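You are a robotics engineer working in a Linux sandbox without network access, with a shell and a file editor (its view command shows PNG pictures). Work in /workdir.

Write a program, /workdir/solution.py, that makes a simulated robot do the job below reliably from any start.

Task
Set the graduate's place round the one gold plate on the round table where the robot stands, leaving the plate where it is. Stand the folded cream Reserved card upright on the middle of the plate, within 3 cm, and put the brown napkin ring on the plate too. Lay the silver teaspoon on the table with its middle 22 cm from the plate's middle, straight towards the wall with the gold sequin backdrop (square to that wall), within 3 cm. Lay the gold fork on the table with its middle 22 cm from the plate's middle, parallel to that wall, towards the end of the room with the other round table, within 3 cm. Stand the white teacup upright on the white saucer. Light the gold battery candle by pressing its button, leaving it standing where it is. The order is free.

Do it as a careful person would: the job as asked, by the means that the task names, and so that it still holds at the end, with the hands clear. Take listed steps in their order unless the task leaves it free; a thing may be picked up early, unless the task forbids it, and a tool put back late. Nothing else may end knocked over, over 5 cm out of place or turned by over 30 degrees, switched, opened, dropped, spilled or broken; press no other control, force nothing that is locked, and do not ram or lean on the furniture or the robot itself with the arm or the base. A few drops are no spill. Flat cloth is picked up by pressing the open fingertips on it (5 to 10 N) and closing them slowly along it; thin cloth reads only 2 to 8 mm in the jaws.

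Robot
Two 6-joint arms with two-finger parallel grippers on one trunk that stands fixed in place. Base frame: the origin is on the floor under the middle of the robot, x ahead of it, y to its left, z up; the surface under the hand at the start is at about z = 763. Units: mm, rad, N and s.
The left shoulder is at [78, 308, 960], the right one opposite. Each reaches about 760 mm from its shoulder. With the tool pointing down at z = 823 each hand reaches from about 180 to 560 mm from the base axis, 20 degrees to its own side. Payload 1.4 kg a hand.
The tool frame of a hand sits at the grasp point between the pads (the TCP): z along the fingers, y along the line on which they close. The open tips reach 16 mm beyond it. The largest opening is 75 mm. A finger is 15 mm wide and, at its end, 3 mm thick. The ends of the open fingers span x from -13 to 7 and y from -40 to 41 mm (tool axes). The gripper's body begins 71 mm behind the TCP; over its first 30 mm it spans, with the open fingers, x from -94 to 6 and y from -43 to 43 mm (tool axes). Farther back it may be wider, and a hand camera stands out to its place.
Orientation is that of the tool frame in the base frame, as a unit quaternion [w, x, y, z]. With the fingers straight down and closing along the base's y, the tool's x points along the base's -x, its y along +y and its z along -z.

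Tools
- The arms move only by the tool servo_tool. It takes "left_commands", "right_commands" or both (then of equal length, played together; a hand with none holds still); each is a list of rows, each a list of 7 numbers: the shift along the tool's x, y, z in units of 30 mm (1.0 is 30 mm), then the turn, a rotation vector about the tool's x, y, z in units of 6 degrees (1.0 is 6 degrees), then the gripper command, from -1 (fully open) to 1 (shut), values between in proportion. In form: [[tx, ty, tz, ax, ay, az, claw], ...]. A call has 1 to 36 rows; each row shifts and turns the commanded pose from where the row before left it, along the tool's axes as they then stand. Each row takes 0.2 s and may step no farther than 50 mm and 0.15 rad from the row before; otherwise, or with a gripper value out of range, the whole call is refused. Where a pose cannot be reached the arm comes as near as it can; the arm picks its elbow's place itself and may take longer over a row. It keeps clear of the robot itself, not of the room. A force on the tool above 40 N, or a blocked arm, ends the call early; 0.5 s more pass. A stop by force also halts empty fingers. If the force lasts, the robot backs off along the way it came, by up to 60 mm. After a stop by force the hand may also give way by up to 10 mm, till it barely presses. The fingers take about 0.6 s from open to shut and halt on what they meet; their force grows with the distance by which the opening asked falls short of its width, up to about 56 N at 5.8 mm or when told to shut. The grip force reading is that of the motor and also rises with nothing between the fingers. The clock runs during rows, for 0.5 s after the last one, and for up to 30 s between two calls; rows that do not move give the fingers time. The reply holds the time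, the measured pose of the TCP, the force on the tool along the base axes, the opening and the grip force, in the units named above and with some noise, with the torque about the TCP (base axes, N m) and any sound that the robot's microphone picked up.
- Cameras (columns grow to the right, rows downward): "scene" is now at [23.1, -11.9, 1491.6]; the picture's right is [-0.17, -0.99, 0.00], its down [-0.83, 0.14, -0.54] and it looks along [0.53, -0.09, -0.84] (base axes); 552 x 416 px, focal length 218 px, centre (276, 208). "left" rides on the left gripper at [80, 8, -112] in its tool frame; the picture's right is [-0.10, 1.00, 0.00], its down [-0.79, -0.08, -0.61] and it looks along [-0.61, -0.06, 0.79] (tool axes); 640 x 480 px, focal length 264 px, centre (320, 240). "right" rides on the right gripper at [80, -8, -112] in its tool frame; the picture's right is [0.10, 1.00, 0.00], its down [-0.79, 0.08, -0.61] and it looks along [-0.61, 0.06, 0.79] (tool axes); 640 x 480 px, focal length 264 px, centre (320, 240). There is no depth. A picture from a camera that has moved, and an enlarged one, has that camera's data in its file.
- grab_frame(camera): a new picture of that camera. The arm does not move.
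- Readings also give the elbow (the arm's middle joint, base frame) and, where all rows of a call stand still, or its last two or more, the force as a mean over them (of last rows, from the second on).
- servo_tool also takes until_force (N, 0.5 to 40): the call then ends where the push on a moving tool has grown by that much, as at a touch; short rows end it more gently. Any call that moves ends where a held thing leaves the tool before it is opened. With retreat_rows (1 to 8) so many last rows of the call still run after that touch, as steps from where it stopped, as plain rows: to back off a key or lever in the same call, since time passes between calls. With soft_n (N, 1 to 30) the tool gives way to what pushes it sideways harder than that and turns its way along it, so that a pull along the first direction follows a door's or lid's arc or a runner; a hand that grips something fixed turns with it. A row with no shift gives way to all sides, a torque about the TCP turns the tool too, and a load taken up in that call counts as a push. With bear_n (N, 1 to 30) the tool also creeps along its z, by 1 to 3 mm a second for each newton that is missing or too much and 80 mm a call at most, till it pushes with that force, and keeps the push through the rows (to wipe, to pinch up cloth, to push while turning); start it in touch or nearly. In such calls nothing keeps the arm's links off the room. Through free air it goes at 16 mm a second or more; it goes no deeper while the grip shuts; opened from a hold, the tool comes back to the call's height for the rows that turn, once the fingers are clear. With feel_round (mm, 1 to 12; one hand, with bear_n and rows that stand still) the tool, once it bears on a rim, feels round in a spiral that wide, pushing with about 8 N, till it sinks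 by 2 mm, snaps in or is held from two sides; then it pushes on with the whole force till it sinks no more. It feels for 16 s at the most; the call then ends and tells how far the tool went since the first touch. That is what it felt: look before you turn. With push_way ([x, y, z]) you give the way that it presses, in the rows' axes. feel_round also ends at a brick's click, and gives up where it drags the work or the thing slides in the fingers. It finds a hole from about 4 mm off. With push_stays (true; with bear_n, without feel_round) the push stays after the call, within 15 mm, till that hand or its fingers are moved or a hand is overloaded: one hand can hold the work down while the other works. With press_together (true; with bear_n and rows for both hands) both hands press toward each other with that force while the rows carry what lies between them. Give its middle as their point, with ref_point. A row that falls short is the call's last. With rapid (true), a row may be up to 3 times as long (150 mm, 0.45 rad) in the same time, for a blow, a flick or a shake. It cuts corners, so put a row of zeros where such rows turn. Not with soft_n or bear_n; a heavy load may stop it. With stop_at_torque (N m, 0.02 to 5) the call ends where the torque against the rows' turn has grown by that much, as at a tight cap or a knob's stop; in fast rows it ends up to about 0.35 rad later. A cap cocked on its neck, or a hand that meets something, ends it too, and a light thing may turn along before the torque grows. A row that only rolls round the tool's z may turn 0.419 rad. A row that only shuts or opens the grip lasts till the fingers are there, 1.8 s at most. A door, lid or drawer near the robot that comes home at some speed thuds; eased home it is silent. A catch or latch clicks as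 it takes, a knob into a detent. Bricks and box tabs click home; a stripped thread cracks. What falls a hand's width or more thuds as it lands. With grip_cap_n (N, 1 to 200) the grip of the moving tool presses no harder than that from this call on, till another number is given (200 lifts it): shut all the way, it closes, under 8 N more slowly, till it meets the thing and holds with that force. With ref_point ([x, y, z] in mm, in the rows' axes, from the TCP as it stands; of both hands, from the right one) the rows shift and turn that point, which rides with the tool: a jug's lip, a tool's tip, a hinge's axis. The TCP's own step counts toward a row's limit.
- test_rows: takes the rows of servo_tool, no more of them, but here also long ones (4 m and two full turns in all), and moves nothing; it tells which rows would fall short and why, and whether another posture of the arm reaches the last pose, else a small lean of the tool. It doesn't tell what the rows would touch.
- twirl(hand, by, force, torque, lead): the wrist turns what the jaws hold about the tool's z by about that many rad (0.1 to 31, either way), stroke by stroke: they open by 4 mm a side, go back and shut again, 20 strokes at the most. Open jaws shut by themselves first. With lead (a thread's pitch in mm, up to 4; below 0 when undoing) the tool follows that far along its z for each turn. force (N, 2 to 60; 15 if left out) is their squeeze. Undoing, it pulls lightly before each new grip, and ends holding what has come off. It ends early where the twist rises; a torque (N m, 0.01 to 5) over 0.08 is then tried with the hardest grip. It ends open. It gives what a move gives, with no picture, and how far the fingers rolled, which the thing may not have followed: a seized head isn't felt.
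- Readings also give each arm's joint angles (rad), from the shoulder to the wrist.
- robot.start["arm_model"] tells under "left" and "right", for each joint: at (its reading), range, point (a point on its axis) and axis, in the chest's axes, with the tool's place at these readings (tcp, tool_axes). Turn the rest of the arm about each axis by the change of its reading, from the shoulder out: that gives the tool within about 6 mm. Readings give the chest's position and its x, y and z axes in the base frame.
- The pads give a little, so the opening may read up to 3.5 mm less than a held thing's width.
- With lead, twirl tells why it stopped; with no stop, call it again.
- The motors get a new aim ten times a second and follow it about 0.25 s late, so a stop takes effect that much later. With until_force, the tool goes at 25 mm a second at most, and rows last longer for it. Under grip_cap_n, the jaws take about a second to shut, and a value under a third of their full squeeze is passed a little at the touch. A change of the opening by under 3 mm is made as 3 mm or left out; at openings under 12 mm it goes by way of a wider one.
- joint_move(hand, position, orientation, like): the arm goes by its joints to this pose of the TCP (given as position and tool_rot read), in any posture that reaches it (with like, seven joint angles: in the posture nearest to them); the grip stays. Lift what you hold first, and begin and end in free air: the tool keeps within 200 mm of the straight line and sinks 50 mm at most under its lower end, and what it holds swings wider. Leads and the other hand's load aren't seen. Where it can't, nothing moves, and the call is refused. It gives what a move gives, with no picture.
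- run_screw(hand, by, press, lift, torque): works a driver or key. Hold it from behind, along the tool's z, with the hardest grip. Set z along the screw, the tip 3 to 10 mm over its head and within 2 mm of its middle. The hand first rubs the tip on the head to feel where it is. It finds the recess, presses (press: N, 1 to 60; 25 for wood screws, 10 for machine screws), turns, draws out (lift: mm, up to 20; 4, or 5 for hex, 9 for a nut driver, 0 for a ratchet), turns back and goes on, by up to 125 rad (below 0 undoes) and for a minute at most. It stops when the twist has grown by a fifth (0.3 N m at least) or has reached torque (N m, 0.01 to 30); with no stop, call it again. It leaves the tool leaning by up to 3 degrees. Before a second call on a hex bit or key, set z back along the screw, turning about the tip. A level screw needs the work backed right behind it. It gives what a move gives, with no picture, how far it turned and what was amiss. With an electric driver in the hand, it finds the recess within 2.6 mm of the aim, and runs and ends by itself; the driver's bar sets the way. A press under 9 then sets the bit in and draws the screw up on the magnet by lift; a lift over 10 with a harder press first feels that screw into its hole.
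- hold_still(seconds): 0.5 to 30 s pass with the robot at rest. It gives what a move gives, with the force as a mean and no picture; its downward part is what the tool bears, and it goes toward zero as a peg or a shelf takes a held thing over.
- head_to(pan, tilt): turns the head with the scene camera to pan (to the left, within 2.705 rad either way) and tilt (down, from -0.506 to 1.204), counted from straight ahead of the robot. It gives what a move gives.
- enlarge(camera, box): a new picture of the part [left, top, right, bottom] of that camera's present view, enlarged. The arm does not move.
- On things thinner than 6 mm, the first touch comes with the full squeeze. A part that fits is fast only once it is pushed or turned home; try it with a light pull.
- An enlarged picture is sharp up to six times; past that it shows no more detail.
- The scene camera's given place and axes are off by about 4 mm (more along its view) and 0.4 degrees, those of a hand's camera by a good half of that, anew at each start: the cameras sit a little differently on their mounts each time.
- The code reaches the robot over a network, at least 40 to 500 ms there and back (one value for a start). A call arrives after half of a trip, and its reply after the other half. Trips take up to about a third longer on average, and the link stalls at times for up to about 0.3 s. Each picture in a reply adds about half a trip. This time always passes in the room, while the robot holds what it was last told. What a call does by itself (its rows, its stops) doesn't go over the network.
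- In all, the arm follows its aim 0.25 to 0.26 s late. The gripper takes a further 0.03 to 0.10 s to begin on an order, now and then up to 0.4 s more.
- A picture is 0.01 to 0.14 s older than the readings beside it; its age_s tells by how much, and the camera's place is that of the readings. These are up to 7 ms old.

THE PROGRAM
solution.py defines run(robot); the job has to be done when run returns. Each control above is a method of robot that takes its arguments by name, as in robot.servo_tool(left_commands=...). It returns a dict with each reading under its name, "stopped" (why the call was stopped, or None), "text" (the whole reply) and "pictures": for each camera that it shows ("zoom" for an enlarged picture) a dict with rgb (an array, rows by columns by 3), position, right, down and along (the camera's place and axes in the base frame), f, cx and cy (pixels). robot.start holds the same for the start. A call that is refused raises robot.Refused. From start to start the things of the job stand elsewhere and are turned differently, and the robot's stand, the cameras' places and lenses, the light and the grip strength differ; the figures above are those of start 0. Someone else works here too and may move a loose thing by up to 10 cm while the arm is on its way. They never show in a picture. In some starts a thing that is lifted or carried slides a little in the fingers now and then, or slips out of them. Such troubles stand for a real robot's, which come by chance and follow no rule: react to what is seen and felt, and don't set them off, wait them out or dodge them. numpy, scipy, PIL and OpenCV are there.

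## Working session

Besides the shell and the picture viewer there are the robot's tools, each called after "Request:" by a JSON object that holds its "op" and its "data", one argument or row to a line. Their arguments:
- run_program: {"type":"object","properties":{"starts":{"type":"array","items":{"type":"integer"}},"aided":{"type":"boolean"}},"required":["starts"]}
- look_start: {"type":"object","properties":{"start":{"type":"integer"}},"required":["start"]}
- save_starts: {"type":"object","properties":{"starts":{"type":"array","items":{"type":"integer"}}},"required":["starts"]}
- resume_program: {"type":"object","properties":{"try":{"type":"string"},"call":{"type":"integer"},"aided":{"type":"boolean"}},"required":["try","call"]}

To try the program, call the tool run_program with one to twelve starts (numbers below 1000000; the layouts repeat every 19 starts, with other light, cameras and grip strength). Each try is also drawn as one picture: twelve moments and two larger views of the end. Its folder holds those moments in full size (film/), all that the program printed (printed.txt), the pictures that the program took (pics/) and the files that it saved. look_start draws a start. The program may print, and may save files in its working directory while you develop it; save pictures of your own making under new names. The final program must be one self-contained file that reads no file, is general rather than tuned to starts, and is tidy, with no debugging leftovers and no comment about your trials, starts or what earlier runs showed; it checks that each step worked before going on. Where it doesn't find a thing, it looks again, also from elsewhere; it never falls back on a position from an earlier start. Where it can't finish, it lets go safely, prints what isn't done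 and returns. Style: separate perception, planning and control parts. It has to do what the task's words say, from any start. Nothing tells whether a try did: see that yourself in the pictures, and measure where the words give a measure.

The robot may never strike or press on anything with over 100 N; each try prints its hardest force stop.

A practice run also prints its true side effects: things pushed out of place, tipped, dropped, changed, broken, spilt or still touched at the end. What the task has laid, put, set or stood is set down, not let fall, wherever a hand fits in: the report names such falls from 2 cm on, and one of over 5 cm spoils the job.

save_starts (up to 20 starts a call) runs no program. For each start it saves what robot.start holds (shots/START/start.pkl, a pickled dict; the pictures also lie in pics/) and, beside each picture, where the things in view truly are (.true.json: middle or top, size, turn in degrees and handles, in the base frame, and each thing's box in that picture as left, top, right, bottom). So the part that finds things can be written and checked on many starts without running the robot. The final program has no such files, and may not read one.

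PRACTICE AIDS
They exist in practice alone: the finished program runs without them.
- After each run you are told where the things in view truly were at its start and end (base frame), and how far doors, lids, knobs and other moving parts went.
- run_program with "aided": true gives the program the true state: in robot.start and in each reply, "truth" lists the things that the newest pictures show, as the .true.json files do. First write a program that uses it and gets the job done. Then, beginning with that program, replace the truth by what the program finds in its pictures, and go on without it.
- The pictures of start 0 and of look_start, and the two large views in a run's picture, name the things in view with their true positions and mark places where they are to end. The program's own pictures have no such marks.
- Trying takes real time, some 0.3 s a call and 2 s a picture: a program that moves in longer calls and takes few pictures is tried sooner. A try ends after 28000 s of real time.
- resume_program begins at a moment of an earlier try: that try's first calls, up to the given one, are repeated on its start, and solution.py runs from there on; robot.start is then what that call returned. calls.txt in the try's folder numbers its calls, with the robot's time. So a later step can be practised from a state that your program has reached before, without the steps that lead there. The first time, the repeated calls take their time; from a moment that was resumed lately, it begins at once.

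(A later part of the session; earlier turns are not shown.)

```bash
cd /workdir/src; cat d_see* e_room*
```

```text
# ======================================================================== perception

@dataclass
class Camera:
    """A pinhole camera; the columns of `axes` are the picture's right, its down and the view."""
    position: np.ndarray
    axes: np.ndarray
    focal: float
    centre: np.ndarray

    @staticmethod
    def of(picture):
        axes = np.column_stack([picture['right'], picture['down'], picture['along']])
        return Camera(np.array(picture['position'], float), Rotation.from_matrix(axes).as_matrix(),
                      picture['f'], np.array([picture['cx'], picture['cy']]))

    def depth(self, points):
        return (points - self.position) @ self.axes[:, 2]

    def project(self, points):
        local = (points - self.position) @ self.axes
        return self.centre + self.focal * local[..., :2] / np.maximum(local[..., 2:], 1.0)

    def rays(self, pixels):
        return ((pixels - self.centre) / self.focal) @ self.axes[:, :2].T + self.axes[:, 2]

    def on_level(self, pixels, z):
        rays = self.rays(pixels)
        return self.position + rays * (z - self.position[2]) / rays[..., 2:]

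    def sees_worktop(self, size):
        """Which pixels look at the table's level near the robot."""
        rays = self.rays(np.indices(size)[::-1].transpose(1, 2, 0) + 0.5)
        places = self.position[:2] + rays[..., :2] * (TABLE - self.position[2]) / np.minimum(rays[..., 2:], -1e-3)
        return (abs(places) < (1400, 720)).all(-1)

    def moved(self, error, pivot):
        """The camera turned by error[:3] about the pivot and shifted by error[3:]."""
        rotation = turn(error[:3])
        return Camera(pivot + rotation @ (self.position - pivot) + error[3:], rotation @ self.axes,
                      self.focal, self.centre)


def blurred(image, sigma):
    return cv2.GaussianBlur(image, (0, 0), sigma)


def disc(radius):
    return cv2.getStructuringElement(cv2.MORPH_ELLIPSE, (2 * radius + 1,) * 2)


def silhouette(polygons, size):
    """A mask of the convex hulls of the given sets of pixels."""
    mask = np.zeros(size, np.uint8)
    for pixels in polygons:
        hull = cv2.convexHull(np.round(np.clip(pixels - 0.5, -2e4, 2e4) * 8).astype(np.int32))
        cv2.fillConvexPoly(mask, hull, 1, shift=3)
    return mask


def sample(image, pixels, outside=np.nan):
    return map_coordinates(image, [pixels[..., 1] - 0.5, pixels[..., 0] - 0.5], order=1, cval=outside)


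class View:
    """A picture as log brightness, warmth (red over blue) and yellowness, all counted from the cloth."""

    def __init__(self, picture):
        self.camera = Camera.of(picture)
        rgb = picture['rgb'].astype(np.float32)
        logs = np.log(blurred(rgb, 0.6) + 4)
        light, warmth, yellowness = logs.mean(2), logs @ np.float32([1, 0, -1]), logs @ np.float32([-1, 2, -1])
        glare = blurred(rgb.max(2), 1.0) > 248
        usable = ~glare & self.camera.sees_worktop(light.shape)
        usable = usable if usable.mean() > 0.1 else ~glare
        bright = usable & (light > np.percentile(light[usable], 45))
        values = blurred(warmth, 1.5)[bright]
        cloth = np.percentile(values, 15)
        for _ in range(8):
            alike = abs(values - cloth) < 0.015
            cloth = values[alike].mean()
        self.light = light - np.median(light[bright][alike])
        self.yellowness = yellowness - np.median(yellowness[bright][alike])
        self.warmth = warmth - cloth
        self.warmth[glare & (self.warmth < max(0.0, -cloth) + 0.05)] = 0
        self.size = light.shape
        self.hidden = np.zeros(self.size, bool)
        self.tones = {}

    def hide(self, polygons, margin):
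        self.hidden |= cv2.dilate(silhouette(polygons, self.size), disc(margin)) > 0

    def tone(self, name, scale):
        """How much each pixel looks like the named material, 0 to 1; scale is in pixels a mm."""
        key = name, round(np.log(scale) * 4)
        if key not in self.tones:
            self.tones[key] = self._tone(name, scale).astype(np.float32)
        return self.tones[key]

    def _tone(self, name, scale):
        light, warmth = self.light, self.warmth
        if name == 'gold':
            return ramp(warmth, 0.05, 0.7)
        if name == 'brass':
            return ramp(warmth, 0.04, 0.4)
        if name == 'cream':
            return ramp(warmth, 0.04, 0.2) * ramp(warmth, 0.7, 0.4) * ramp(light, 0.3, 0.1)
        if name == 'brown':
            dark = ramp(np.exp(light), 0.85, 0.4)
            return dark * ramp(cv2.dilate(warmth, disc(2)), 0.03, 0.2) * ramp(self.yellowness, 0.2, 0.03)
        if name == 'china':
            coloured = cv2.dilate(blurred(warmth, 1.0), disc(2))
            return ramp(blurred(warmth, 1.2), 0.008, 0.042) * ramp(coloured, 0.2, 0.12) * ramp(light, -1.0, -0.7)
        if name == 'steel':
            reach = max(2, round(16 * scale))
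            darker = cv2.morphologyEx(np.minimum(light, 0.03), cv2.MORPH_BLACKHAT, disc(reach))
            darker = cv2.morphologyEx(darker, cv2.MORPH_CLOSE, disc(max(1, round(2 * scale))))
            return ramp(darker, 0.1, 0.55) * ramp(warmth, 0.45, 0.25)
        contrast = light - blurred(light, 4 * scale)
        return ramp(contrast, -0.08, 0.08) if name == 'shine' else ramp(contrast, 0.08, -0.08)


def middle_and_scale(camera, thing):
    middle = thing.placed(thing.shape.points).mean(0)
    return middle, camera.focal / max(camera.depth(middle), 30.0)


def match(view, camera, thing, span):
    """The best fit of the thing's outlines among shifts by up to `span` mm, as a scored Thing."""
    middle, scale = middle_and_scale(camera, thing)
    placed = [[thing.placed(part) for part in outline.parts] for outline in thing.shape.outlines]
    points = np.vstack(sum(placed, []))
    if camera.depth(points).min() < 25:
        return thing.at(thing.pose)
    pixels = camera.project(points)
    corners = camera.project(middle + block((-span, span), (-span, span), (0,))) - camera.project(middle)
    reach = np.clip(np.ceil(abs(corners).max(0)), 1, 110).astype(int)
    pad = int(max(outline.band for outline in thing.shape.outlines) * scale) + 3
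    low, high = np.floor(pixels.min(0)).astype(int) - pad, np.ceil(pixels.max(0)).astype(int) + pad
    first, last = np.maximum(low - reach, 0), np.minimum(high + reach, view.size[::-1])
    if (last <= first).any() or (high - low).max() > 1200:
        return thing.at(thing.pose)
    window = np.s_[first[1]:last[1], first[0]:last[0]]
    before, after = first - (low - reach), high + reach - last
    scores = 0
    for outline, parts in zip(thing.shape.outlines, placed):
        inside = silhouette([camera.project(part) - low for part in parts], tuple(high - low)[::-1])
        band = disc(max(2, round(outline.band * scale)))
        inner, outer = inside - cv2.erode(inside, band), cv2.dilate(inside, band) - inside
        template = (inner / max(inner.sum(), 1) - outer / max(outer.sum(), 1)).astype(np.float32)
        patch = np.where(view.hidden[window], 0.25, view.tone(outline.tone, scale)[window]) - 0.25
        patch = np.pad(patch.astype(np.float32), ((before[1], after[1]), (before[0], after[0])))
        scores = scores + cv2.matchTemplate(patch, template, cv2.TM_CCORR) / len(placed)
    _, score, _, best = cv2.minMaxLoc(scores)
    xy = thing.xy + (camera.on_level(camera.project(middle) + best - reach, middle[2]) - middle)[:2]
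    return Thing(thing.kind, np.r_[xy, thing.pose[2]], thing.lift, score)


def best_of(things):
    return max(things, key=lambda thing: thing.score)


def match_near(view, camera, thing, span, twist):
    """Like match, also over turns by up to `twist`."""
    thing = Thing(thing.kind, thing.pose, thing.lift)
    turns = np.linspace(-twist, twist, 2 * int(twist / (3 * DEG)) + 1) if thing.shape.period else [0.0]
    return best_of(match(view, camera, thing.at(thing.pose + [0, 0, angle]), span) for angle in turns)


def match_over(view, kind, places, span, allowed):
    """The best allowed fit at any yaw, within `span` of any of the places."""
    camera, shape = view.camera, SHAPES[kind]
    yaws = np.arange(0, shape.period, 6 * DEG) if shape.period else [0.0]
    found = [Thing(kind, np.zeros(3))]
    for place in places:
        middle, _ = middle_and_scale(camera, Thing(kind, np.r_[place, 0]))
        pixel = camera.project(middle)
        if (pixel > -40).all() and (pixel < np.add(view.size[::-1], 40)).all():
            fits = (match(view, camera, Thing(kind, np.r_[place, yaw]), span) for yaw in yaws)
            found.append(best_of([found[0], *filter(allowed, fits)]))
    leaders = sorted(found, key=lambda thing: -thing.score)[:3]
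    finer = (match_near(view, camera, thing, 12, 6 * DEG) for thing in leaders if thing.score > 0)
    return best_of([found[0], *filter(allowed, finer)])


def contour(camera, thing, outline, spacing=4.0):
    """Points on the silhouette, in the thing's frame, with their outward normals in the picture."""
    points, normals, owners, hulls = [], [], [], []
    for part in outline.parts:
        part = part[camera.depth(thing.placed(part)) > 25]
        if len(part) < 3:
            continue
        pixels = camera.project(thing.placed(part))
        order = cv2.convexHull(pixels.astype(np.float32), returnPoints=False)[:, 0]
        following = np.roll(order, -1)
        sides = pixels[following] - pixels[order]
        lengths = np.linalg.norm(sides, axis=1) + 1e-9
        outward = np.c_[sides[:, 1], -sides[:, 0]] / lengths[:, None]
        ends = np.r_[0, np.cumsum(np.minimum(lengths, 400))]
        along = np.interp(np.arange(spacing / 2, ends[-1], spacing), ends, np.arange(len(ends)))
        side, share = along.astype(int), (along % 1)[:, None]
        points.append(part[order[side]] * (1 - share) + part[following[side]] * share)
        normals.append(outward[side])
        owners.append(np.full(len(side), len(hulls)))
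        hulls.append((outward, (outward * pixels[order]).sum(1)))
    if not points:
        return np.zeros((0, 3)), np.zeros((0, 2))
    points, normals, owners = map(np.concatenate, (points, normals, owners))
    beside = camera.project(thing.placed(points)) + 0.7 * normals
    free = np.ones(len(points), bool)
    for index, (outward, offsets) in enumerate(hulls):
        free &= (owners == index) | (beside @ outward.T > offsets).any(1)
    return points[free], normals[free]


def in_sight(view, camera, thing):
    """For points along the thing's contour, whether they should show in the view."""
    points, _ = contour(camera, thing, thing.shape.outlines[0])
    if not len(points) or middle_and_scale(camera, thing)[1] < 0.55:
        return np.zeros(1, bool)
    return sample(view.hidden.astype(np.float32), camera.project(thing.placed(points)), 1) < 0.5


def steepest_drop(image, pixels, normals, reach):
    """Where the image falls most along each normal, and by how much (NaN where out of sight)."""
    steps = np.arange(-reach - 1.5, reach + 1.6, 0.5)
    profile = sample(image, pixels[:, None] + steps[:, None] * normals[:, None])
    drop, offsets = profile[:, :-6] - profile[:, 6:], steps[3:-3]
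    unseen, drop = np.isnan(drop[:, len(offsets) // 2]), np.nan_to_num(drop)
    peak = (drop * (1 - 0.3 * abs(offsets) / reach)).argmax(1)
    height = drop[np.arange(len(peak)), peak]
    weights = np.maximum(drop - 0.6 * height[:, None], 0) * (abs(offsets - offsets[peak, None]) <= 2)
    offset = weights @ offsets / (weights.sum(1) + 1e-9)
    return pixels + offset[:, None] * normals, np.where(unseen, np.nan, height)


def edges(view, camera, thing, reach):
    """Contour points, their normals and the edge pixels found for them; none if most are missing."""
    _, scale = middle_and_scale(camera, thing)
    results = []
    for outline in thing.shape.outlines:
        points, normals = contour(camera, thing, outline)
        image = np.where(view.hidden, np.nan, view.tone(outline.tone, scale))
        results.append((points, normals, *steepest_drop(image, camera.project(thing.placed(points)), normals, reach)))
    points, normals, found, height = map(np.concatenate, zip(*results))
    good = height > 0.25
    good &= good.sum() > 0.3 * np.isfinite(height).sum()
    return points[good], normals[good], found[good]


@dataclass
class Doubt:
    """What is known of a camera's error about a pivot: its mean and covariance."""
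    pivot: np.ndarray
    mean: np.ndarray
    covariance: np.ndarray


def fit(view, things, priors, reaches, doubt=None):
    """Fits the things' poses, and the camera's error if in doubt, to the edges in the view.

    Each prior is (pose, spread in mm). Returns the things, the camera's doubt after the fit
    and, for each thing, how many edge points agree with it.
    """
    doubt = doubt or Doubt(np.zeros(3), np.zeros(6), np.eye(6) * 1e-12)
    root = np.linalg.cholesky(doubt.covariance)
    centres = np.array([pose for pose, _ in priors])
    spreads = np.array([[spread, spread, spread / 50] for _, spread in priors])
    poses = np.array([thing.pose for thing in things])
    state = np.r_[np.zeros(6), ((poses - centres) / spreads).ravel()]

    def unpack(state):
        camera = view.camera.moved(doubt.mean + root @ state[:6], doubt.pivot)
        return camera, [thing.at(pose) for thing, pose in zip(things, centres + state[6:].reshape(-1, 3) * spreads)]

    def misses(state):
        camera, placed = unpack(state)
        return [((camera.project(thing.placed(points)) - pixels) * normals).sum(1)
                for thing, (points, normals, pixels) in zip(placed, seen)]

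    def residuals(state):
        miss = np.concatenate(misses(state))
        return np.r_[np.sign(miss) * slack * np.sqrt(np.log1p((miss / slack) ** 2)) / (1.5 * slack), state]

    for reach in reaches:
        camera, placed = unpack(state)
        slack = max(0.8, reach / 6)
        seen = [edges(view, camera, thing, min(reach, 6) if thing.score else reach) for thing in placed]
        solution = least_squares(residuals, state, max_nfev=12)
        state = solution.x
    covariance = root @ np.linalg.inv(solution.jac.T @ solution.jac)[:6, :6] @ root.T
    agreeing = [int((abs(miss) < 1.5).sum()) for miss in misses(state)]
    return unpack(state)[1], Doubt(doubt.pivot, doubt.mean + root @ state[:6], covariance), agreeing


def sharpened(view, thing):
    """The thing with its pose fitted to the edges in a view from a trusted camera."""
    return fit(view, [thing], [(thing.pose, 15.0)], (5, 3, 2))[0][0]


def with_handle(view, cup):
    """The cup, turned so that its yaw points to its handle."""
    project = view.camera.project
    body = cv2.dilate(silhouette([project(cup.placed(cup.shape.points))], view.size), disc(2)).astype(np.float32)
    china = view.tone('china', middle_and_scale(view.camera, cup)[1])
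    line = densely([CUP_HANDLE[index:index + 2] for index in range(len(CUP_HANDLE) - 1)], 2)

    def evidence(cup):
        pixels = project(cup.placed(line))
        beside = np.maximum(*(sample(china, project(cup.placed(line * [1.1, 0, 1] + [0, side, 0])), 0)
                              for side in (-12, 12)))
        shows = 1 - sample(body, pixels, 1)
        return shows @ (sample(china, pixels, 0) - 0.5 * beside - 0.15) / np.sqrt(shows.sum() + 1)

    return max((cup.at([*cup.xy, yaw]) for yaw in np.arange(-np.pi, np.pi, 4 * DEG)), key=evidence)


def with_button(view, candle):
    """The candle, turned so that its yaw points to its button, or None if that does not show."""
    button = best_of(match(view, view.camera, Thing('button', np.r_[candle.xy + BUTTON_OFFSET * heading(yaw), 0]), 2.5)
                     for yaw in np.arange(-np.pi, np.pi, 12 * DEG))
    return candle.at([*candle.xy, bearing(button.xy - candle.xy)]) if button.score > button.shape.least_score else None


def is_lit(view, candle):
    """Whether the candle's flame is brighter than the cloth."""
    flame = view.camera.project(candle.placed(block((-2, 0, 2), (-2, 0, 2), (106, 110, 114))))
    return np.median(sample(view.light, flame, -1)) > 0.02


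def long_axis(pictures):
    """The direction, modulo a half turn, of the room's longest level lines (lights and rails)."""
    angles, weights = [], []
    for picture in pictures:
        segments = cv2.createLineSegmentDetector().detect(cv2.cvtColor(picture['rgb'], cv2.COLOR_RGB2GRAY))[0]
        if segments is None:
            continue
        rays = Camera.of(picture).rays(segments.reshape(-1, 2, 2) + 0.5)
        rays /= np.linalg.norm(rays, axis=2, keepdims=True)
        normals = np.cross(rays[:, 0], rays[:, 1])
        normals = normals[abs(normals[:, 2]) > 0.3 * np.linalg.norm(normals, axis=1)]
        angles.append(bearing(normals) + np.pi / 2)
        weights.append((normals[:, :2] ** 2).sum(1))
    angles, weights = np.concatenate(angles), np.concatenate(weights)
    misses = wrapped(angles[None] - angles[:, None], np.pi)
    votes = weights * (abs(misses) < 2.5 * DEG)
    best = votes.sum(1).argmax()
    return angles[best] + np.average(misses[best], weights=votes[best])


def backdrop_bearing(views):
    """Where most of the gold at about eye height lies, or None."""
    bearings = []
    for view in views:
        rows, columns = np.nonzero(view.warmth > 0.7)
        rays = view.camera.rays(np.c_[columns, rows] + 0.5)
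        slope = rays[:, 2] / np.linalg.norm(rays[:, :2], axis=1)
        bearings.append(bearing(rays[(slope > -0.25) & (slope < 0)]))
    bearings = np.concatenate(bearings)
    return bearing(heading(bearings).sum(0)) if len(bearings) > 300 else None


def other_table_bearing(views, axis, radius=750.0):
    """Where, towards either end of the room, a distant round top at table height stands out best, or None."""
    around = heading(axis + np.r_[-30:31, 150:211] * DEG)
    places = np.vstack([np.c_[away * around, np.full(len(around), TABLE)] for away in np.arange(2200, 7000, 100)])
    inner, outer = rounds((0.45 * radius, 0), (0.85 * radius, 0), count=16), rounds((1.25 * radius, 0), count=24)
    scores = np.zeros(len(places))
    for view in views:
        inside, outside = (sample(view.light, view.camera.project(places[:, None] + ring)) for ring in (inner, outer))
        contrast = np.percentile(inside, 25, axis=1) - np.percentile(outside, 70, axis=1)
        scores = np.fmax(scores, contrast * (view.camera.depth(places) > 1500))
    return bearing(places[scores.argmax()]) if scores.max() > 0.14 else None


def room_directions(pictures):
    """Bearings square to the backdrop's wall and along it to the other table, or None."""
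    views, axis = [View(picture) for picture in pictures], long_axis(pictures)
    backdrop, other_table = backdrop_bearing(views), other_table_bearing(views, axis)
    if backdrop is None or other_table is None:
        return None
    return (backdrop + wrapped(axis + np.pi / 2 - backdrop, np.pi),
            other_table + wrapped(axis - other_table, np.pi))
```

```bash
cd /workdir/src; cat f_hand* g_plan*
```

```text
class HandEye:
    """Learns from a hand camera's pictures how far the hand truly lies from where it is read.

    The error is a turn about the fingertips and a shift. It is modelled as joint errors that vary
    smoothly with posture, an error of the survey's frame, and a part that fades with distance.
    """
    WAVES = ((1.5, 1.2 * DEG), (4.0, 0.25 * DEG))
    JOINT_SPREAD = 2.0 * DEG
    FRAME_SPREAD = np.repeat([0.4 * DEG, 6.0], 3)
    LOCAL_SPREAD = np.repeat([0.4 * DEG, 2.0], 3)
    NOISE = np.diag(np.repeat([0.15 * DEG, 0.8], 3) ** 2)

    def __init__(self, linkage):
        count = 6 * (3 + 2 * len(self.WAVES))
        self.linkage, self.foot = linkage, linkage.foot[:2]
        self.weights, self.covariance = np.zeros(count), np.eye(count)
        self.last_look = np.zeros(3)
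        self.mounts = []

    def kept(self, pose):
        """How much of each weight still holds at this distance from the last look."""
        fade = np.exp(-np.linalg.norm(pose.tip - self.last_look, axis=-1) / 300)
        return np.where(np.arange(len(self.weights)) < len(self.weights) - 6, 1.0, fade[..., None])

    def features(self, pose):
        angles = self.linkage.angles(pose)
        joints = self.linkage.chain(angles)[1]
        waves = [spread * joints * wave(rate * angles)[..., None, :]
                 for rate, spread in self.WAVES for wave in (np.sin, np.cos)]
        fixed = [np.broadcast_to(np.diag(spread), joints.shape) for spread in (self.FRAME_SPREAD, self.LOCAL_SPREAD)]
        return np.concatenate([self.JOINT_SPREAD * joints, *waves, *fixed], -1)

    def error(self, reading):
        return dot(self.features(reading), (self.weights * self.kept(reading))[..., None, :])

    def true_pose(self, reading):
        return reading.moved(self.error(reading))

    def angles_for(self, stances):
        """The joint angles that the arm must read for the hand to be truly at each stance."""
        reading = pose = Pose.of(stances)
        for _ in range(3):
            reading = pose.moved(-self.error(reading))
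        return self.linkage.angles(reading)

    def margin(self, stances):
        return self.linkage.margin(self.angles_for(stances))

    def doubt(self, reading):
        kept, features = self.kept(reading), self.features(reading)
        self.weights = self.weights * kept
        self.covariance = self.covariance * np.outer(kept, kept) + np.diag(1 - kept ** 2)
        self.last_look = reading.tip
        return Doubt(reading.tip, features @ self.weights, features @ self.covariance @ features.T + self.NOISE)

    def learn(self, reading, before, after):
        gain = self.covariance @ self.features(reading).T @ np.linalg.inv(before.covariance)
        self.weights = self.weights + gain @ (after.mean - before.mean)
        self.covariance = self.covariance - gain @ (before.covariance - after.covariance) @ gain.T

    def sight_fingers(self, view, reading):
        """Notes from the open fingers' edges how the camera sits on its mount."""
        ends = np.concatenate([OPEN_FINGER_EDGES, (OPEN_FINGER_EDGES * [1, -1, 1])[:, ::-1]])
        points = reading.placed(np.linspace(ends[:, 0], ends[:, 1], 10, axis=1).reshape(-1, 3))
        sides = np.diff(view.camera.project(reading.placed(ends.reshape(-1, 3))), axis=0)[::2]
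        normals = np.repeat(heading(bearing(sides) - np.pi / 2), 10, axis=0)
        darkness, mount = -np.minimum(np.exp(view.light), 1), np.zeros(3)

        def pixels(mount):
            return view.camera.project(points - reading.axes @ mount)

        for reach in (14, 7, 3):
            found, height = steepest_drop(darkness, pixels(mount), normals, reach)
            good = height > 0.15
            if good.mean() < 0.6:
                return
            mount = least_squares(lambda mount: dot(pixels(mount) - found, normals)[good], mount, loss='cauchy').x
        self.mounts.append(mount)

    def view(self, picture, reading, opening, held_points=None):
        """The picture as a View from the camera's true mount, with the hand and its load hidden."""
        view = View(picture)
        if opening > 74:
            self.sight_fingers(view, reading)
        if self.mounts:
            view.camera.position += reading.axes @ np.median(self.mounts, axis=0)
        parts = finger_parts(opening) + [block((-94, 7), (-70, 70), (-70, -62))]
        parts += [] if held_points is None else [held_points]
        view.hide([view.camera.project(reading.placed(part)) for part in parts], 6)
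        view.hidden[335:] = True
        return view

    def observe(self, view, reading, things):
        """Updates the error from the things in view; returns those that were seen, as they lie now."""
        doubt = self.doubt(reading)
        camera = view.camera.moved(doubt.mean, doubt.pivot)
        turn_spread, shift_spread = np.sqrt(np.diag(doubt.covariance).reshape(2, 3).sum(1))
        found, priors = [], []
        for thing in things:
            shown = in_sight(view, camera, thing)
            away = np.linalg.norm(middle_and_scale(camera, thing)[0] - camera.position)
            slack = 6 + 2 * (shift_spread + turn_spread * away)
            if thing.kind == 'plate' and shown.sum() > 30 and turn_spread < 2.5 * DEG:
                found.append(Thing(thing.kind, thing.pose))
                priors.append((thing.pose, 1.5))
            elif shown.mean() > (0.3 if thing.kind == 'saucer' else 0.45):
                best = match_near(view, camera, thing, 10 + slack, 9 * DEG)
                if best.score > 0.8 * shown.mean() * thing.shape.least_score:
                    found.append(best)
                    priors.append((thing.pose, 3.0 if distance(best.xy, thing.xy) < slack else 15.0))
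        if not found:
            return {}
        fitted, after, agreeing = fit(view, found, priors, (16, 10, 6, 4, 3), doubt)
        self.learn(reading, doubt, after)
        return {thing.kind: thing for thing, count in zip(fitted, agreeing) if count >= 12}


class Survey:
    """What the head camera knows of the things on the table."""
    KINDS = ('plate', 'candle', 'saucer', 'card', 'ring', 'fork', 'cup', 'spoon')
    HEAD_POSES = ((-0.25, 0.95), (0.3, 0.85), (-0.75, 0.85))
    HALVES = (((200, -250), (900, -250), (900, 480), (330, 480)), ((200, 0), (900, 0), (850, -800), (300, -800)))
    PLACES = np.array([[x, y] for x in range(260, 900, 130) for y in range(-760, 500, 130)], float)

    def __init__(self, robot):
        self.robot = robot
        self.things = {}
        self.head = self.camera = self.size = None

    def aim(self, pan, tilt):
        """Turns the head and returns its picture."""
        self.robot.head_to(pan=pan, tilt=tilt)
        self.robot.hold_still(seconds=0.5)
        picture = self.robot.grab_frame(camera='scene')['pictures']['scene']
        self.head, self.camera, self.size = (pan, tilt), Camera.of(picture), np.array(picture['rgb'].shape[1::-1])
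        return picture

    def zoom(self, points):
        """An enlarged picture that covers the points."""
        pixels = self.camera.project(points)
        half = self.size * np.clip((np.ptp(pixels, axis=0) / self.size).max(), 1 / 6, 1) / 2
        centre = np.clip((pixels.min(0) + pixels.max(0)) / 2, half, self.size - half)
        box = np.round(np.r_[centre - half, centre + half]).astype(int).tolist()
        return self.robot.enlarge(camera='scene', box=box)['pictures']['zoom']

    def close_up(self, thing):
        """A View of the thing and of enough cloth around it to judge colours by."""
        on_plate = thing.lift and 'plate' in self.things and distance(thing.xy, self.things['plate'].xy) < PLATE_RADIUS
        subject = self.things['plate'] if on_plate else thing
        return View(self.zoom(subject.placed(np.vstack([subject.shape.points * [1.25, 1.25, 1], np.zeros(3)]))))

    def room(self):
        """The directions to the backdrop's wall and along it, or None."""
        pictures = []
        for pans in ((1.3, 0.65, 0.0, -0.65, -1.3), (-1.95, -2.65, 2.65, 1.95)):
            pictures += [self.aim(pan, 0.0) for pan in pans]
            directions = room_directions(pictures)
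            if directions:
                return directions
        return None

    def standing_at(self, kind, pose):
        """A thing at this pose, on whatever lies under it."""
        lifts = [np.interp(distance(pose, self.things[dish].xy), *profile)
                 for dish, profile in DISH_PROFILES.items() if kind in PORTABLE and dish in self.things]
        return Thing(kind, pose, max(lifts, default=0.0))

    def confirmed(self, candidate):
        """The candidate as a close-up shows it, or None if that does not bear it out."""
        kind = candidate.kind
        candidate = self.standing_at(kind, candidate.pose)
        view = self.close_up(candidate)
        thing = best_of(match_near(view, view.camera, candidate.at(candidate.pose + [0, 0, flip]), 16, 9 * DEG)
                        for flip in ((0, np.pi) if candidate.shape.period > np.pi else (0,)))
        if thing.score < thing.shape.least_score:
            return None
        thing = sharpened(view, thing)
        if kind == 'cup':
            return thing.at([*thing.xy, candidate.pose[2]]) if thing.lift else with_handle(view, thing)
        return with_button(view, thing) if kind == 'candle' else thing

    def find(self, kind, overviews):
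        """The thing, looked for where it is expected and then all over the table, or None."""
        known, least, refuted = self.things.get(kind), SHAPES[kind].least_score, []
        near = [best_of(match_near(view, view.camera, known, 40, 21 * DEG) for view in overviews)] if known else []
        if known and known.score and near[0].score > 0.5 * least and distance(near[0].xy, known.xy) < 5:
            return known

        def allowed(thing):
            return (thing.xy[0] > 200 and distance(abs(thing.xy), (60, 300)) < 820
                    and all(distance(thing.xy, other.xy) > 25 for other in refuted))

        for _ in range(4):
            candidates = list(filter(allowed, near))
            if not candidates or candidates[0].score < 0.8 * least:
                candidates += [match_over(view, kind, self.PLACES, 70, allowed) for view in overviews]
            candidate = best_of(candidates)
            if candidate.score < 0.4 * least:
                return None
            thing = self.confirmed(candidate)
            if thing:
                return thing
            refuted.append(candidate)
        return None

    def update(self):
        """Finds all the things anew, from further head poses if need be; those it cannot find lose their score."""
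        missing = list(self.KINDS)
        for head in self.HEAD_POSES:
            if self.head != head:
                self.aim(*head)
            overviews = [View(self.zoom(np.c_[corners, np.full(4, TABLE)])) for corners in self.HALVES]
            for kind in self.KINDS:
                thing = self.find(kind, overviews) if kind in missing else None
                if thing:
                    self.things[kind] = thing
                    missing.remove(kind)
                if kind not in missing and kind not in FLOORS:
                    for view in overviews:
                        view.hide([view.camera.project(self.things[kind].placed(part))
                                   for part in SHAPES[kind].outlines[0].parts], 1)
            if not missing:
                break
        for kind in set(missing) & set(self.things):
            self.things[kind].score = 0

    def knows(self, *kinds):
        return all(kind in self.things and self.things[kind].score > 0 for kind in kinds)

    def candle_is_lit(self):
        view = self.close_up(self.things['candle'])
        return is_lit(view, match_near(view, view.camera, self.things['candle'], 16, 0))


# ======================================================================== planning

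@dataclass
class Grip:
    """How a kind of thing is held: where in its frame, the openings before and after, how hard and how wide."""
    point: tuple
    opening: float
    release: float
    force: float
    widths: tuple


GRIPS = {
    'card': Grip((0, 0, 36), 46, 36, 7, (1.5, 32)),
    'ring': Grip((0, 0, 11), 72, 57, 15, (22, 56)),
    'fork': Grip((-10, 0, 1.5), 36, 26, 40, (2.5, 20)),
    'spoon': Grip((-2, 0, 1.5), 36, 24, 40, (1.5, 16)),
    'cup': Grip((0, 40, 41), 36, 28, 30, (1.5, 20)),
}
CUTLERY_DISTANCE, RING_DISTANCE = 220.0, 70.0
TRAVEL_HEIGHT, HOVER = TABLE + 175, 34.0
UP = np.array([0, 0, 1.0, 0, 0, 0])


@dataclass
class Goal:
    """Where a thing may go, what it then stands on, and how far off it may lie."""
    places: np.ndarray
    support: str
    tolerance: float

    @property
    def lift(self):
        return FLOORS[self.support]


def goal_of(kind, things, directions):
    if kind == 'cup':
        return Goal(things['saucer'].xy[None], 'saucer', 18)
    plate = things['plate'].xy
    if kind == 'card':
        return Goal(plate[None], 'plate', 16)
    if kind == 'ring':
        return Goal(plate + RING_DISTANCE * heading(np.arange(0, 2 * np.pi, 20 * DEG)), 'plate', 18)
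    to_wall, along_wall = directions
    return Goal(plate[None] + CUTLERY_DISTANCE * heading(to_wall if kind == 'spoon' else along_wall), 'table', 16)


def stances_at(poses, hold, lift):
    """The hand's stances for a hold (a stance in the thing's own frame) with the thing at the poses."""
    yaw = poses[..., 2]
    xy = poses[..., :2] + hold[0] * heading(yaw) + hold[1] * heading(yaw + np.pi / 2)
    return np.stack(np.broadcast_arrays(xy[..., 0], xy[..., 1], TABLE + lift + hold[2], wrapped(yaw + hold[3]),
                                        hold[4], hold[5]), -1)


def pose_in(stance, hold):
    """The pose of a thing that is held in this way by a hand at this stance."""
    yaw = stance[3] - hold[3]
    return np.r_[stance[:2] - hold[0] * heading(yaw) - hold[1] * heading(yaw + np.pi / 2), yaw]


def holds_for(kind):
    """All the ways to hold this kind of thing."""
    x, y, z = GRIPS[kind].point
    holds = []
    for lean in np.arange(0, 61, 5) * DEG:
        ahead = 10 * np.sin(lean) - 7 * np.cos(lean)
        for yaw in np.arange(0, 2 * np.pi, 10 * DEG if kind in ('ring', 'cup') else np.pi):
            for side in (-1, 1) if y else (0,):
                pinch = [x, 0] + side * y * heading(yaw + np.pi / 2)
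                if kind != 'cup' or abs(bearing(pinch)) > 65 * DEG:
                    holds.append([*(pinch + ahead * heading(yaw)), z, yaw, lean, -side * CUP_WALL_SLOPE])
    return np.array(holds)


@cache
def hand_points(opening):
    return densely(finger_parts(opening), 9), densely(WRIST_PARTS + CAMERA_PARTS, 22)


@cache
def thing_points(kind):
    return densely(SHAPES[kind].outlines[0].parts + ([CUP_HANDLE] if kind == 'cup' else []), 12)


def clearance(points, obstacles):
    """The least distance from each set of points (..., n, 3) to the things."""
    least = np.full(points.shape[:-2], np.inf)
    for thing in obstacles:
        offset = points[..., :2] - thing.xy
        along, across = abs(offset @ heading(thing.pose[2])), offset @ heading(thing.pose[2] + np.pi / 2)
        for half_length, radius, half_thickness, height in thing.shape.walls:
            beside = abs(np.hypot(np.maximum(along - half_length, 0), across) - radius) - half_thickness
            above = points[..., 2] - (TABLE + thing.lift + height)
            least = np.minimum(least, np.maximum(beside, above).min(-1))
    return least


def hand_clearance(stances, opening, obstacles):
    """The hand's least distance to the things; behind the fingers, also to the table and the robot's trunk."""
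    fingers, body = map(Pose.of(stances).placed, hand_points(opening))
    from_trunk = np.maximum(body[..., 0] - 155, body[..., 2] - 895).min(-1)
    return np.min([clearance(fingers, obstacles) + 4, clearance(body, obstacles), from_trunk,
                   body[..., 2].min(-1) - TABLE], axis=0)


def load_points(kind, hold):
    """A held thing's points in the tool frame."""
    return (thing_points(kind) - hold[:3]) @ tool_axes(hold) + TIP


def reach_cost(margin):
    return np.where(margin > 0.07, 5 * ramp(margin, 0.28, 0) ** 2, np.inf)


def room_cost(room):
    return np.where(room > 2, 4 * ramp(room, 28, 0) ** 2, np.inf)


def within_reach(model, stance):
    """The stance, leaning further or drawn in if the arm cannot take it as it is."""
    leans = np.arange(stance[4], max(stance[4], 50 * DEG) + 1e-6, 2 * DEG)
    options = np.tile(stance, (len(leans) + 30, 1))
    options[:, 4] = np.r_[leans, np.full(30, leans[-1])]
    options[len(leans):, :2] -= np.arange(4, 124, 4)[:, None] * heading(bearing(stance[:2] - model.foot))
    return options[np.minimum(model.margin(options), 0.16).argmax()]


def viewpoint(model, stance, opening, obstacles):
    """A stance well over the given one; set back if there is room, so that the camera sees what is below."""
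    above = stance + 80 * UP
    behind = within_reach(model, above - np.r_[50 * np.tan(stance[4]) * heading(stance[3]), 0, 0, 0, 0])
    room = hand_clearance(np.linspace(behind, stance + HOVER * UP, 5), opening, obstacles).min()
    return behind if room > 20 else within_reach(model, above)


def overhead_route(model, start, end):
    """Stances for an empty hand: up, round the arm's foot above everything, and down."""
    ends = np.array([start, end])
    ends[:, 2] = np.maximum(ends[:, 2], TRAVEL_HEIGHT)
    offsets = ends[:, :2] - model.foot
    ends[:, 0], ends[:, 1] = np.linalg.norm(offsets, axis=1), bearing(offsets)
    across = np.linspace(*ends, 2 + int(distance(start, end) / 60))
    across[:, :2] = model.foot + across[:, :1] * heading(across[:, 1])
    return [within_reach(model, stance) for stance in across] + [end]


def carry_route(model, kind, hold, start, end, obstacles):
    """The cost and stances of the best route for a held thing, between points above the two stances.

    A good route is low and leads round other things rather than over them.
    """
    loose = [thing for thing in obstacles if thing.kind not in FLOORS]
    sideways = heading(bearing(end[:2] - start[:2]) + np.pi / 2)
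    best = np.inf, None
    for lift, risk in ((26, 0), (38, 0.6), (60, 4), (145, 8)):
        for share, detour in [(0.5, 0)] + [(share, sign * detour) for detour in (30, 60, 100, 150)
                                           for sign in (-1, 1) for share in (0.3, 0.7)]:
            cost = risk + abs(detour) / 250
            if cost >= best[0]:
                continue
            route = np.array([start, start + share * (end - start), end])
            route[1, :2] += detour * sideways
            route[:, 2] = TABLE + lift + hold[2]
            samples = np.vstack([np.linspace(a, b, 2 + int(distance(a, b) / 25)) for a, b in zip(route, route[1:])])
            cost += reach_cost(model.margin(samples).min())
            if cost < best[0]:
                load = Pose.of(samples).placed(load_points(kind, hold))
                cost += 2.5 * ramp(clearance(load * [1, 1, 0], loose).min(), 12, 0)
                cost += room_cost(min(clearance(load, obstacles).min(),
                                      hand_clearance(samples, GRIPS[kind].widths[1], obstacles).min()))
                best = min(best, (cost, route), key=lambda option: option[0])
    return best


@dataclass
class Plan:
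    """How one arm takes a thing to the pose it is to have."""
    cost: float
    hold: np.ndarray
    pose: np.ndarray


def plan_move(model, thing, goal, obstacles):
    """The best way for this arm to move the thing to its goal, or None."""
    kind, grip = thing.kind, GRIPS[thing.kind]
    holds = holds_for(kind)
    picks = np.array([stances_at(thing.pose, hold, thing.lift) for hold in holds])
    costs = reach_cost(model.margin(picks)) + abs(holds[:, 4] - 15 * DEG)
    usable = np.isfinite(costs)
    if not usable.any():
        return None
    costs[usable] += room_cost(hand_clearance(picks[usable], grip.opening, obstacles))
    around = [other for other in obstacles if other.kind != goal.support]
    poses = np.array([[*place, yaw] for place in goal.places for yaw in np.arange(0, 2 * np.pi, 10 * DEG)])
    pose_costs = room_cost(clearance(np.array([Thing(kind, pose, goal.lift).placed(thing_points(kind))
                                               for pose in poses]), around))
    plans = []
    for index in np.argsort(costs):
        if costs[index] >= min([plan.cost for plan in plans], default=np.inf):
            break
        places = stances_at(poses, holds[index], goal.lift)
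        totals = pose_costs + reach_cost(model.margin(places)) + 0.3 * abs(places[:, 3] - picks[index, 3])
        few = np.argsort(totals)[:24]
        totals = totals[few] + room_cost(hand_clearance(places[few], grip.release, obstacles))
        plans.append(Plan(costs[index] + totals.min(), holds[index], poses[few[totals.argmin()]]))
    for plan in sorted(plans, key=lambda plan: plan.cost)[:4]:
        ends = stances_at(thing.pose, plan.hold, thing.lift), stances_at(plan.pose, plan.hold, goal.lift)
        if np.isfinite(plan.cost) and carry_route(model, kind, plan.hold, *ends, obstacles)[1] is not None:
            return plan
    return None


def button_stance(model, candle):
    """The fingertips on the candle's button, coming from the side away from the flame."""
    xy = candle.xy + (BUTTON_OFFSET + 1) * heading(candle.pose[2])
    options = np.array([[*xy, TABLE + BUTTON_HEIGHT, yaw, lean, 0] for yaw in np.arange(-90, 91, 5) * DEG
                        for lean in np.arange(15, 51, 5) * DEG])
    from_flame = clearance(Pose.of(options).placed(hand_points(0)[0]), [Thing('flame', candle.pose)])
    costs = reach_cost(model.margin(options + 30 * UP)) + room_cost(2 * from_flame) + abs(options[:, 4] - 40 * DEG)
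    return costs.min(), options[costs.argmin()]
```

```bash
cd /workdir/src; cat h_control*
```

```text
# ======================================================================== control

class Setback(Exception):
    """A step did not go as planned; the table has to be looked over again."""


class Arm:
    """One arm, moved by stances.

    A soft joint only moves once its command leads it by its slack, counted from a rest lead that gravity
    shifts. The commands are given that lead, and the rest lead is learned from how each move comes out.
    """
    SLACK = np.array([0.25, 0.55, 0.5, 0.4, 0.3, 0.25]) * DEG

    def __init__(self, robot, hand):
        self.robot, self.hand = robot, hand
        self.linkage = Linkage(1 if hand == 'left' else -1)
        self.eye = HandEye(self.linkage)
        self.parking = np.array([150, 550 * self.linkage.side, 985, 68 * DEG * self.linkage.side, 15 * DEG, 0])
        self.claw = -1.0
        self.note(robot.start)
        self.command, self.rest_lead = self.reading, np.zeros(6)
        self.eye.view(robot.start['pictures'][hand], self.reading, self.opening)

    def note(self, reply):
        self.reading, self.opening = Pose.read(reply, self.hand), reply[self.hand + '_grip_width']
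        self.clicked = 'click' in reply['text']

    @property
    def stance(self):
        return self.eye.true_pose(self.reading).stance

    @property
    def lead(self):
        return self.linkage.angles(self.command) - self.linkage.angles(self.reading)

    def send(self, rows, **options):
        for first in range(0, len(rows), 36):
            try:
                reply = self.robot.servo_tool(**{self.hand + '_commands': rows[first:first + 36]}, **options)
                self.note(reply)
                trouble = reply['stopped']
            except self.robot.Refused as refusal:
                trouble = f'refused ({refusal})'
            if trouble:
                self.pause()
                self.command, self.rest_lead = self.reading, np.zeros(6)
                raise Setback(f'the {self.hand} arm was stopped: {trouble}')

    def pause(self):
        self.note(self.robot.hold_still(seconds=0.5))

    def drive(self, commands):
        """Moves the command through the poses, one row each, or more where a step would be too long."""
        rows = []
        for command in commands:
            shift = (command.tcp - self.command.tcp) @ self.command.axes
            twist = Rotation.from_matrix(self.command.axes.T @ command.axes).as_rotvec()
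            count = 1 + int(max(np.linalg.norm(shift) / 48, np.linalg.norm(twist) / 0.14))
            rows += [[*(shift @ turn(twist * index / count) / count / 30), *(twist / count / (6 * DEG)), self.claw]
                     for index in range(count)]
            self.command = command
        self.send(np.array(rows).tolist())

    def follow(self, stances, step=35):
        """Moves in straight lines through the stances, by at most `step` mm a row."""
        path = [self.stance]
        for stance in stances:
            change = abs(stance - path[-1])
            count = 1 + int(max(np.linalg.norm(change[:3]), 300 * np.linalg.norm(change[3:])) / step)
            path += list(np.linspace(path[-1], stance, count + 1)[1:])
        angles = self.eye.angles_for(np.array(path))
        lead, commands = self.lead, []
        for before, after in zip(angles, angles[1:]):
            lead = np.clip(lead + 5 * (after - before), self.rest_lead - self.SLACK, self.rest_lead + self.SLACK)
            commands.append(self.linkage.chain(self.linkage.limited(after + lead))[0])
        self.drive(commands)
        moved = abs(self.linkage.angles(self.reading) - angles[0]) > 0.3 * DEG
        self.rest_lead = np.clip(self.rest_lead + 0.7 * moved * (self.lead - lead),
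                                 self.lead - self.SLACK, self.lead + self.SLACK)

    def settle(self, stance, tolerance=3.0):
        for _ in range(3):
            if np.linalg.norm(self.stance[:3] - stance[:3]) < tolerance:
                break
            self.follow([stance], 12)

    def check_at(self, stance):
        miss = self.stance[:3] - stance[:3]
        if miss[2] > 9 or np.linalg.norm(miss) > 15:
            raise Setback(f'the {self.hand} hand did not get to its place')

    def travel(self, stance):
        self.follow(overhead_route(self.eye, self.stance, stance))

    def lower(self, stance, beyond=0.0, give=5.0):
        """Lowers the hand in short steps to `beyond` under the stance; True if it met something or clicked first.

        A touch shows as steps that fall short by `give` in all; the command is then eased back to a light touch.
        """
        bottom, shortfall = stance[2] - beyond, 0.0
        for _ in range(16):
            height = self.stance[2]
            if height < bottom + 1:
                break
            if shortfall == 0:
                free_lead = self.rest_lead
            target = max(min(height - 4, stance[2] + 12), bottom)
            self.follow([stance + (target - stance[2]) * UP], step=8)
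            shortfall = max(0.0, shortfall + self.stance[2] - target - 0.3 * (height - target))
            if self.clicked or shortfall > give + 6 * (self.stance[2] > stance[2] + 7):
                self.rest_lead = free_lead
                lead = np.clip(self.lead, free_lead - self.SLACK, free_lead + self.SLACK)
                self.drive([self.linkage.chain(self.linkage.limited(self.linkage.angles(self.reading) + lead))[0]])
                return True
        return False

    def rise(self, height):
        self.follow([self.stance + height * UP], step=15)

    def park(self):
        """Lifts the hand off its work and takes it out of the head camera's way."""
        if distance(self.stance, self.parking) > 50:
            if self.stance[2] < TRAVEL_HEIGHT - 50:
                self.rise(40)
            self.travel(self.parking)

    def set_opening(self, opening, rows=1):
        claws = np.linspace(1 - self.opening / 37.5, 1 - opening / 37.5, rows + 1)[1:]
        self.claw = claws[-1]
        self.send([[0] * 6 + [float(np.clip(claw, -1, 1))] for claw in [*claws, claws[-1]]])

    def release(self, grip):
        self.set_opening(np.clip(self.opening + 12, grip.release, 75), rows=4)

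    def holds(self, grip):
        return self.claw == 1 and grip.widths[0] < self.opening < grip.widths[1]

    def shut(self, force):
        self.claw = 1.0
        self.send([[0] * 6 + [1.0]] * 5, grip_cap_n=force)

    def look(self, things, held_points=None):
        """Corrects the hand's error by its camera; returns the things that it sees."""
        self.pause()
        picture = self.robot.grab_frame(camera=self.hand)['pictures'][self.hand]
        return self.eye.observe(self.eye.view(picture, self.reading, self.opening, held_points), self.reading, things)
```

```bash
cd /workdir/src; cat i_job*
```

```text
# ======================================================================== the job

class PlaceSetting:
    """The job. The table is surveyed after every step, and the next step is the first that is still to do."""
    TRIES = 6

    def __init__(self, robot):
        self.arms = [Arm(robot, hand) for hand in ('right', 'left')]
        self.survey = Survey(robot)
        self.things = self.survey.things
        self.directions = None
        self.uncalibrated = list(self.arms)
        self.lit = False
        self.tries = Counter()
        self.missed_at = {}
        self.not_set_down = set()

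    def others(self, kind):
        return [thing for thing in self.things.values() if thing.kind != kind]

    def landmarks(self, but=None):
        return [thing for thing in self.others(but) if thing.score and not thing.lift]

    def goal(self, kind):
        if not self.survey.knows(kind, 'saucer' if kind == 'cup' else 'plate'):
            return None
        if kind in CUTLERY and not self.directions:
            return None
        return goal_of(kind, self.things, self.directions)

    def in_place(self, kind):
        goal = self.goal(kind)
        if goal is None or kind in self.not_set_down:
            return False
        return distance(goal.places, self.things[kind].xy).min() < goal.tolerance

    def undone(self):
        return [kind for kind in PORTABLE if not self.in_place(kind)] + ['candle'] * (not self.lit)

    def best_plan(self, kind):
        """The better of the two arms' plans for the thing, as (arm, plan), or None."""
        plans = [(arm, plan_move(arm.eye, self.things[kind], self.goal(kind), self.others(kind))) for arm in self.arms]
        return min((option for option in plans if option[1]), key=lambda option: option[1].cost, default=None)

    def steps(self):
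        """The steps that are still to do and can be done now, as (name, action), the most urgent first."""
        if self.survey.knows('plate'):
            for arm in self.uncalibrated:
                yield arm.hand, partial(self.calibrate, arm)
        for kind in self.undone():
            if kind == 'candle' and self.survey.knows(kind):
                yield kind, self.press_button
            elif kind in PORTABLE and self.goal(kind):
                option = self.best_plan(kind)
                if option:
                    yield kind, partial(self.move, kind, *option)

    def calibrate(self, arm):
        """Lets the arm learn its error from two looks at the plate."""
        plate = self.things['plate'].xy
        yaw = bearing(plate - arm.eye.foot)
        for back, height, lean in ((90, 200, 8), (20, 150, 25)):
            arm.travel(within_reach(arm.eye, np.r_[plate - back * heading(yaw), TABLE + height, yaw, lean * DEG, 0]))
            seen = arm.look(self.landmarks())
        if 'plate' not in seen:
            raise Setback(f'the {arm.hand} hand does not see the plate')
        self.uncalibrated.remove(arm)

    def sight(self, arm, kind, held_points=None):
        """Looks at the thing with the hand's camera; returns how far that moves it relative to the hand.

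        A thing that has been moved calls for a new survey. So does one that is not seen, unless the
        last survey has already found it unmoved after such a miss.
        """
        thing = self.things[kind]
        before = thing.xy - arm.stance[:2]
        seen = arm.look(self.landmarks(but=kind) + [thing], held_points).get(kind)
        self.things[kind] = seen or thing
        if seen and distance(seen.xy, thing.xy) > 15:
            seen.score = 0
            raise Setback(f'the {kind} has been moved')
        if not seen and distance(thing.xy, self.missed_at.get(kind, (0, 0))) > 15:
            self.missed_at[kind], thing.score = thing.xy, 0
            raise Setback(f'the {kind} is not where it was')
        return distance(before, self.things[kind].xy - arm.stance[:2])

    def home_in(self, arm, kind, stance_for):
        """Brings the hand just over its stance on the thing, looking on the way down; returns that stance."""
        arm.travel(viewpoint(arm.eye, stance_for(self.things[kind]), round(arm.opening), self.others(kind)))
        self.sight(arm, kind)
        for _ in range(3):
            arm.follow([stance_for(self.things[kind]) + HOVER * UP], step=15)
            if self.sight(arm, kind) < 6:
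                break
        stance = stance_for(self.things[kind])
        arm.settle(stance + HOVER * UP, tolerance=8)
        arm.check_at(stance + HOVER * UP)
        return stance

    def check_grip(self, arm, kind):
        if not arm.holds(GRIPS[kind]):
            raise Setback(f'the {kind} is not in the grip')

    def pick(self, arm, kind, hold):
        arm.set_opening(GRIPS[kind].opening)
        stance = self.home_in(arm, kind, lambda thing: stances_at(thing.pose, hold, thing.lift))
        self.things[kind].score = 0
        arm.lower(stance, beyond=10 if kind in CUTLERY else 0)
        arm.check_at(stance)
        arm.shut(GRIPS[kind].force)
        self.check_grip(arm, kind)
        self.not_set_down.add(kind)

    def carry(self, arm, hold, target):
        """Takes the held thing to just above the target."""
        kind = target.kind
        stance = stances_at(target.pose, hold, target.lift)
        route = carry_route(arm.eye, kind, hold, arm.stance, stance, self.others(kind))[1]
        if route is None:
            raise Setback(f'there is no way for the {kind}')
        arm.follow(route[:1], step=10)
        arm.settle(route[0], tolerance=6)
        self.check_grip(arm, kind)
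        arm.follow(route[1:], step=20)
        self.check_grip(arm, kind)

    def set_down(self, arm, hold, target):
        stance = stances_at(target.pose, hold, target.lift)
        arm.follow([stance + 22 * UP], step=10)
        self.check_grip(arm, target.kind)
        arm.lower(stance, beyond=5)
        self.not_set_down.discard(target.kind)

    def deliver(self, arm, hold, target):
        """Carries the held thing to the target and sets it down there, after a last look at the place."""
        load = load_points(target.kind, hold)
        self.carry(arm, hold, target)
        if target.kind == 'cup':
            self.sight(arm, 'saucer', load)
            target = target.at([*self.things['saucer'].xy, target.pose[2]])
        else:
            arm.look(self.landmarks(), load)
        self.set_down(arm, hold, target)

    def put_back(self, arm, hold, origin):
        """Returns the held thing to where it was taken or, failing that, lowers it where it is."""
        try:
            self.carry(arm, hold, origin)
        except Setback:
            origin = self.survey.standing_at(origin.kind, pose_in(arm.stance, hold))
        if arm.holds(GRIPS[origin.kind]):
            self.set_down(arm, hold, origin)

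    def move(self, kind, arm, plan):
        target = Thing(kind, plan.pose, self.goal(kind).lift)
        try:
            self.pick(arm, kind, plan.hold)
            self.deliver(arm, plan.hold, target)
        except Setback:
            if arm.holds(GRIPS[kind]):
                self.put_back(arm, plan.hold, self.things[kind])
            raise
        finally:
            if arm.claw == 1:
                self.things[kind] = self.survey.standing_at(kind, pose_in(arm.stance, plan.hold))
                arm.release(GRIPS[kind])

    def press_button(self):
        options = [(*button_stance(arm.eye, self.things['candle']), arm) for arm in self.arms]
        cost, stance, arm = min(options, key=lambda option: option[0])
        if not np.isfinite(cost):
            raise Setback('the candle is out of reach')
        offset = stance - np.r_[self.things['candle'].xy, 0, 0, 0, 0]
        arm.set_opening(0)
        stance = self.home_in(arm, 'candle', lambda candle: offset + np.r_[candle.xy, 0, 0, 0, 0])
        arm.lower(stance, beyond=10, give=14)

    @staticmethod
    def attempt(action):
        try:
            action()
        except Setback as setback:
            print(f'Setback: {setback}.')
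            return False
        return True

    def take_stock(self):
        """Takes the hands clear and looks the room and the table over."""
        for arm in self.arms:
            for _ in range(3):
                if self.attempt(arm.park):
                    break
        self.directions = self.directions or self.survey.room()
        self.survey.update()
        self.lit = self.survey.knows('candle') and self.survey.candle_is_lit()

    def run(self):
        self.take_stock()
        while self.undone() and self.tries['search'] < 3:
            name, action = next((step for step in self.steps() if self.tries[step[0]] < self.TRIES), ('search', None))
            self.tries[name] += 1
            if action:
                self.attempt(action)
            self.take_stock()
        print('Not done: ' + ', '.join(self.undone()) + '.' if self.undone() else 'The place is set.')


def run(robot):
    PlaceSetting(robot).run()
```

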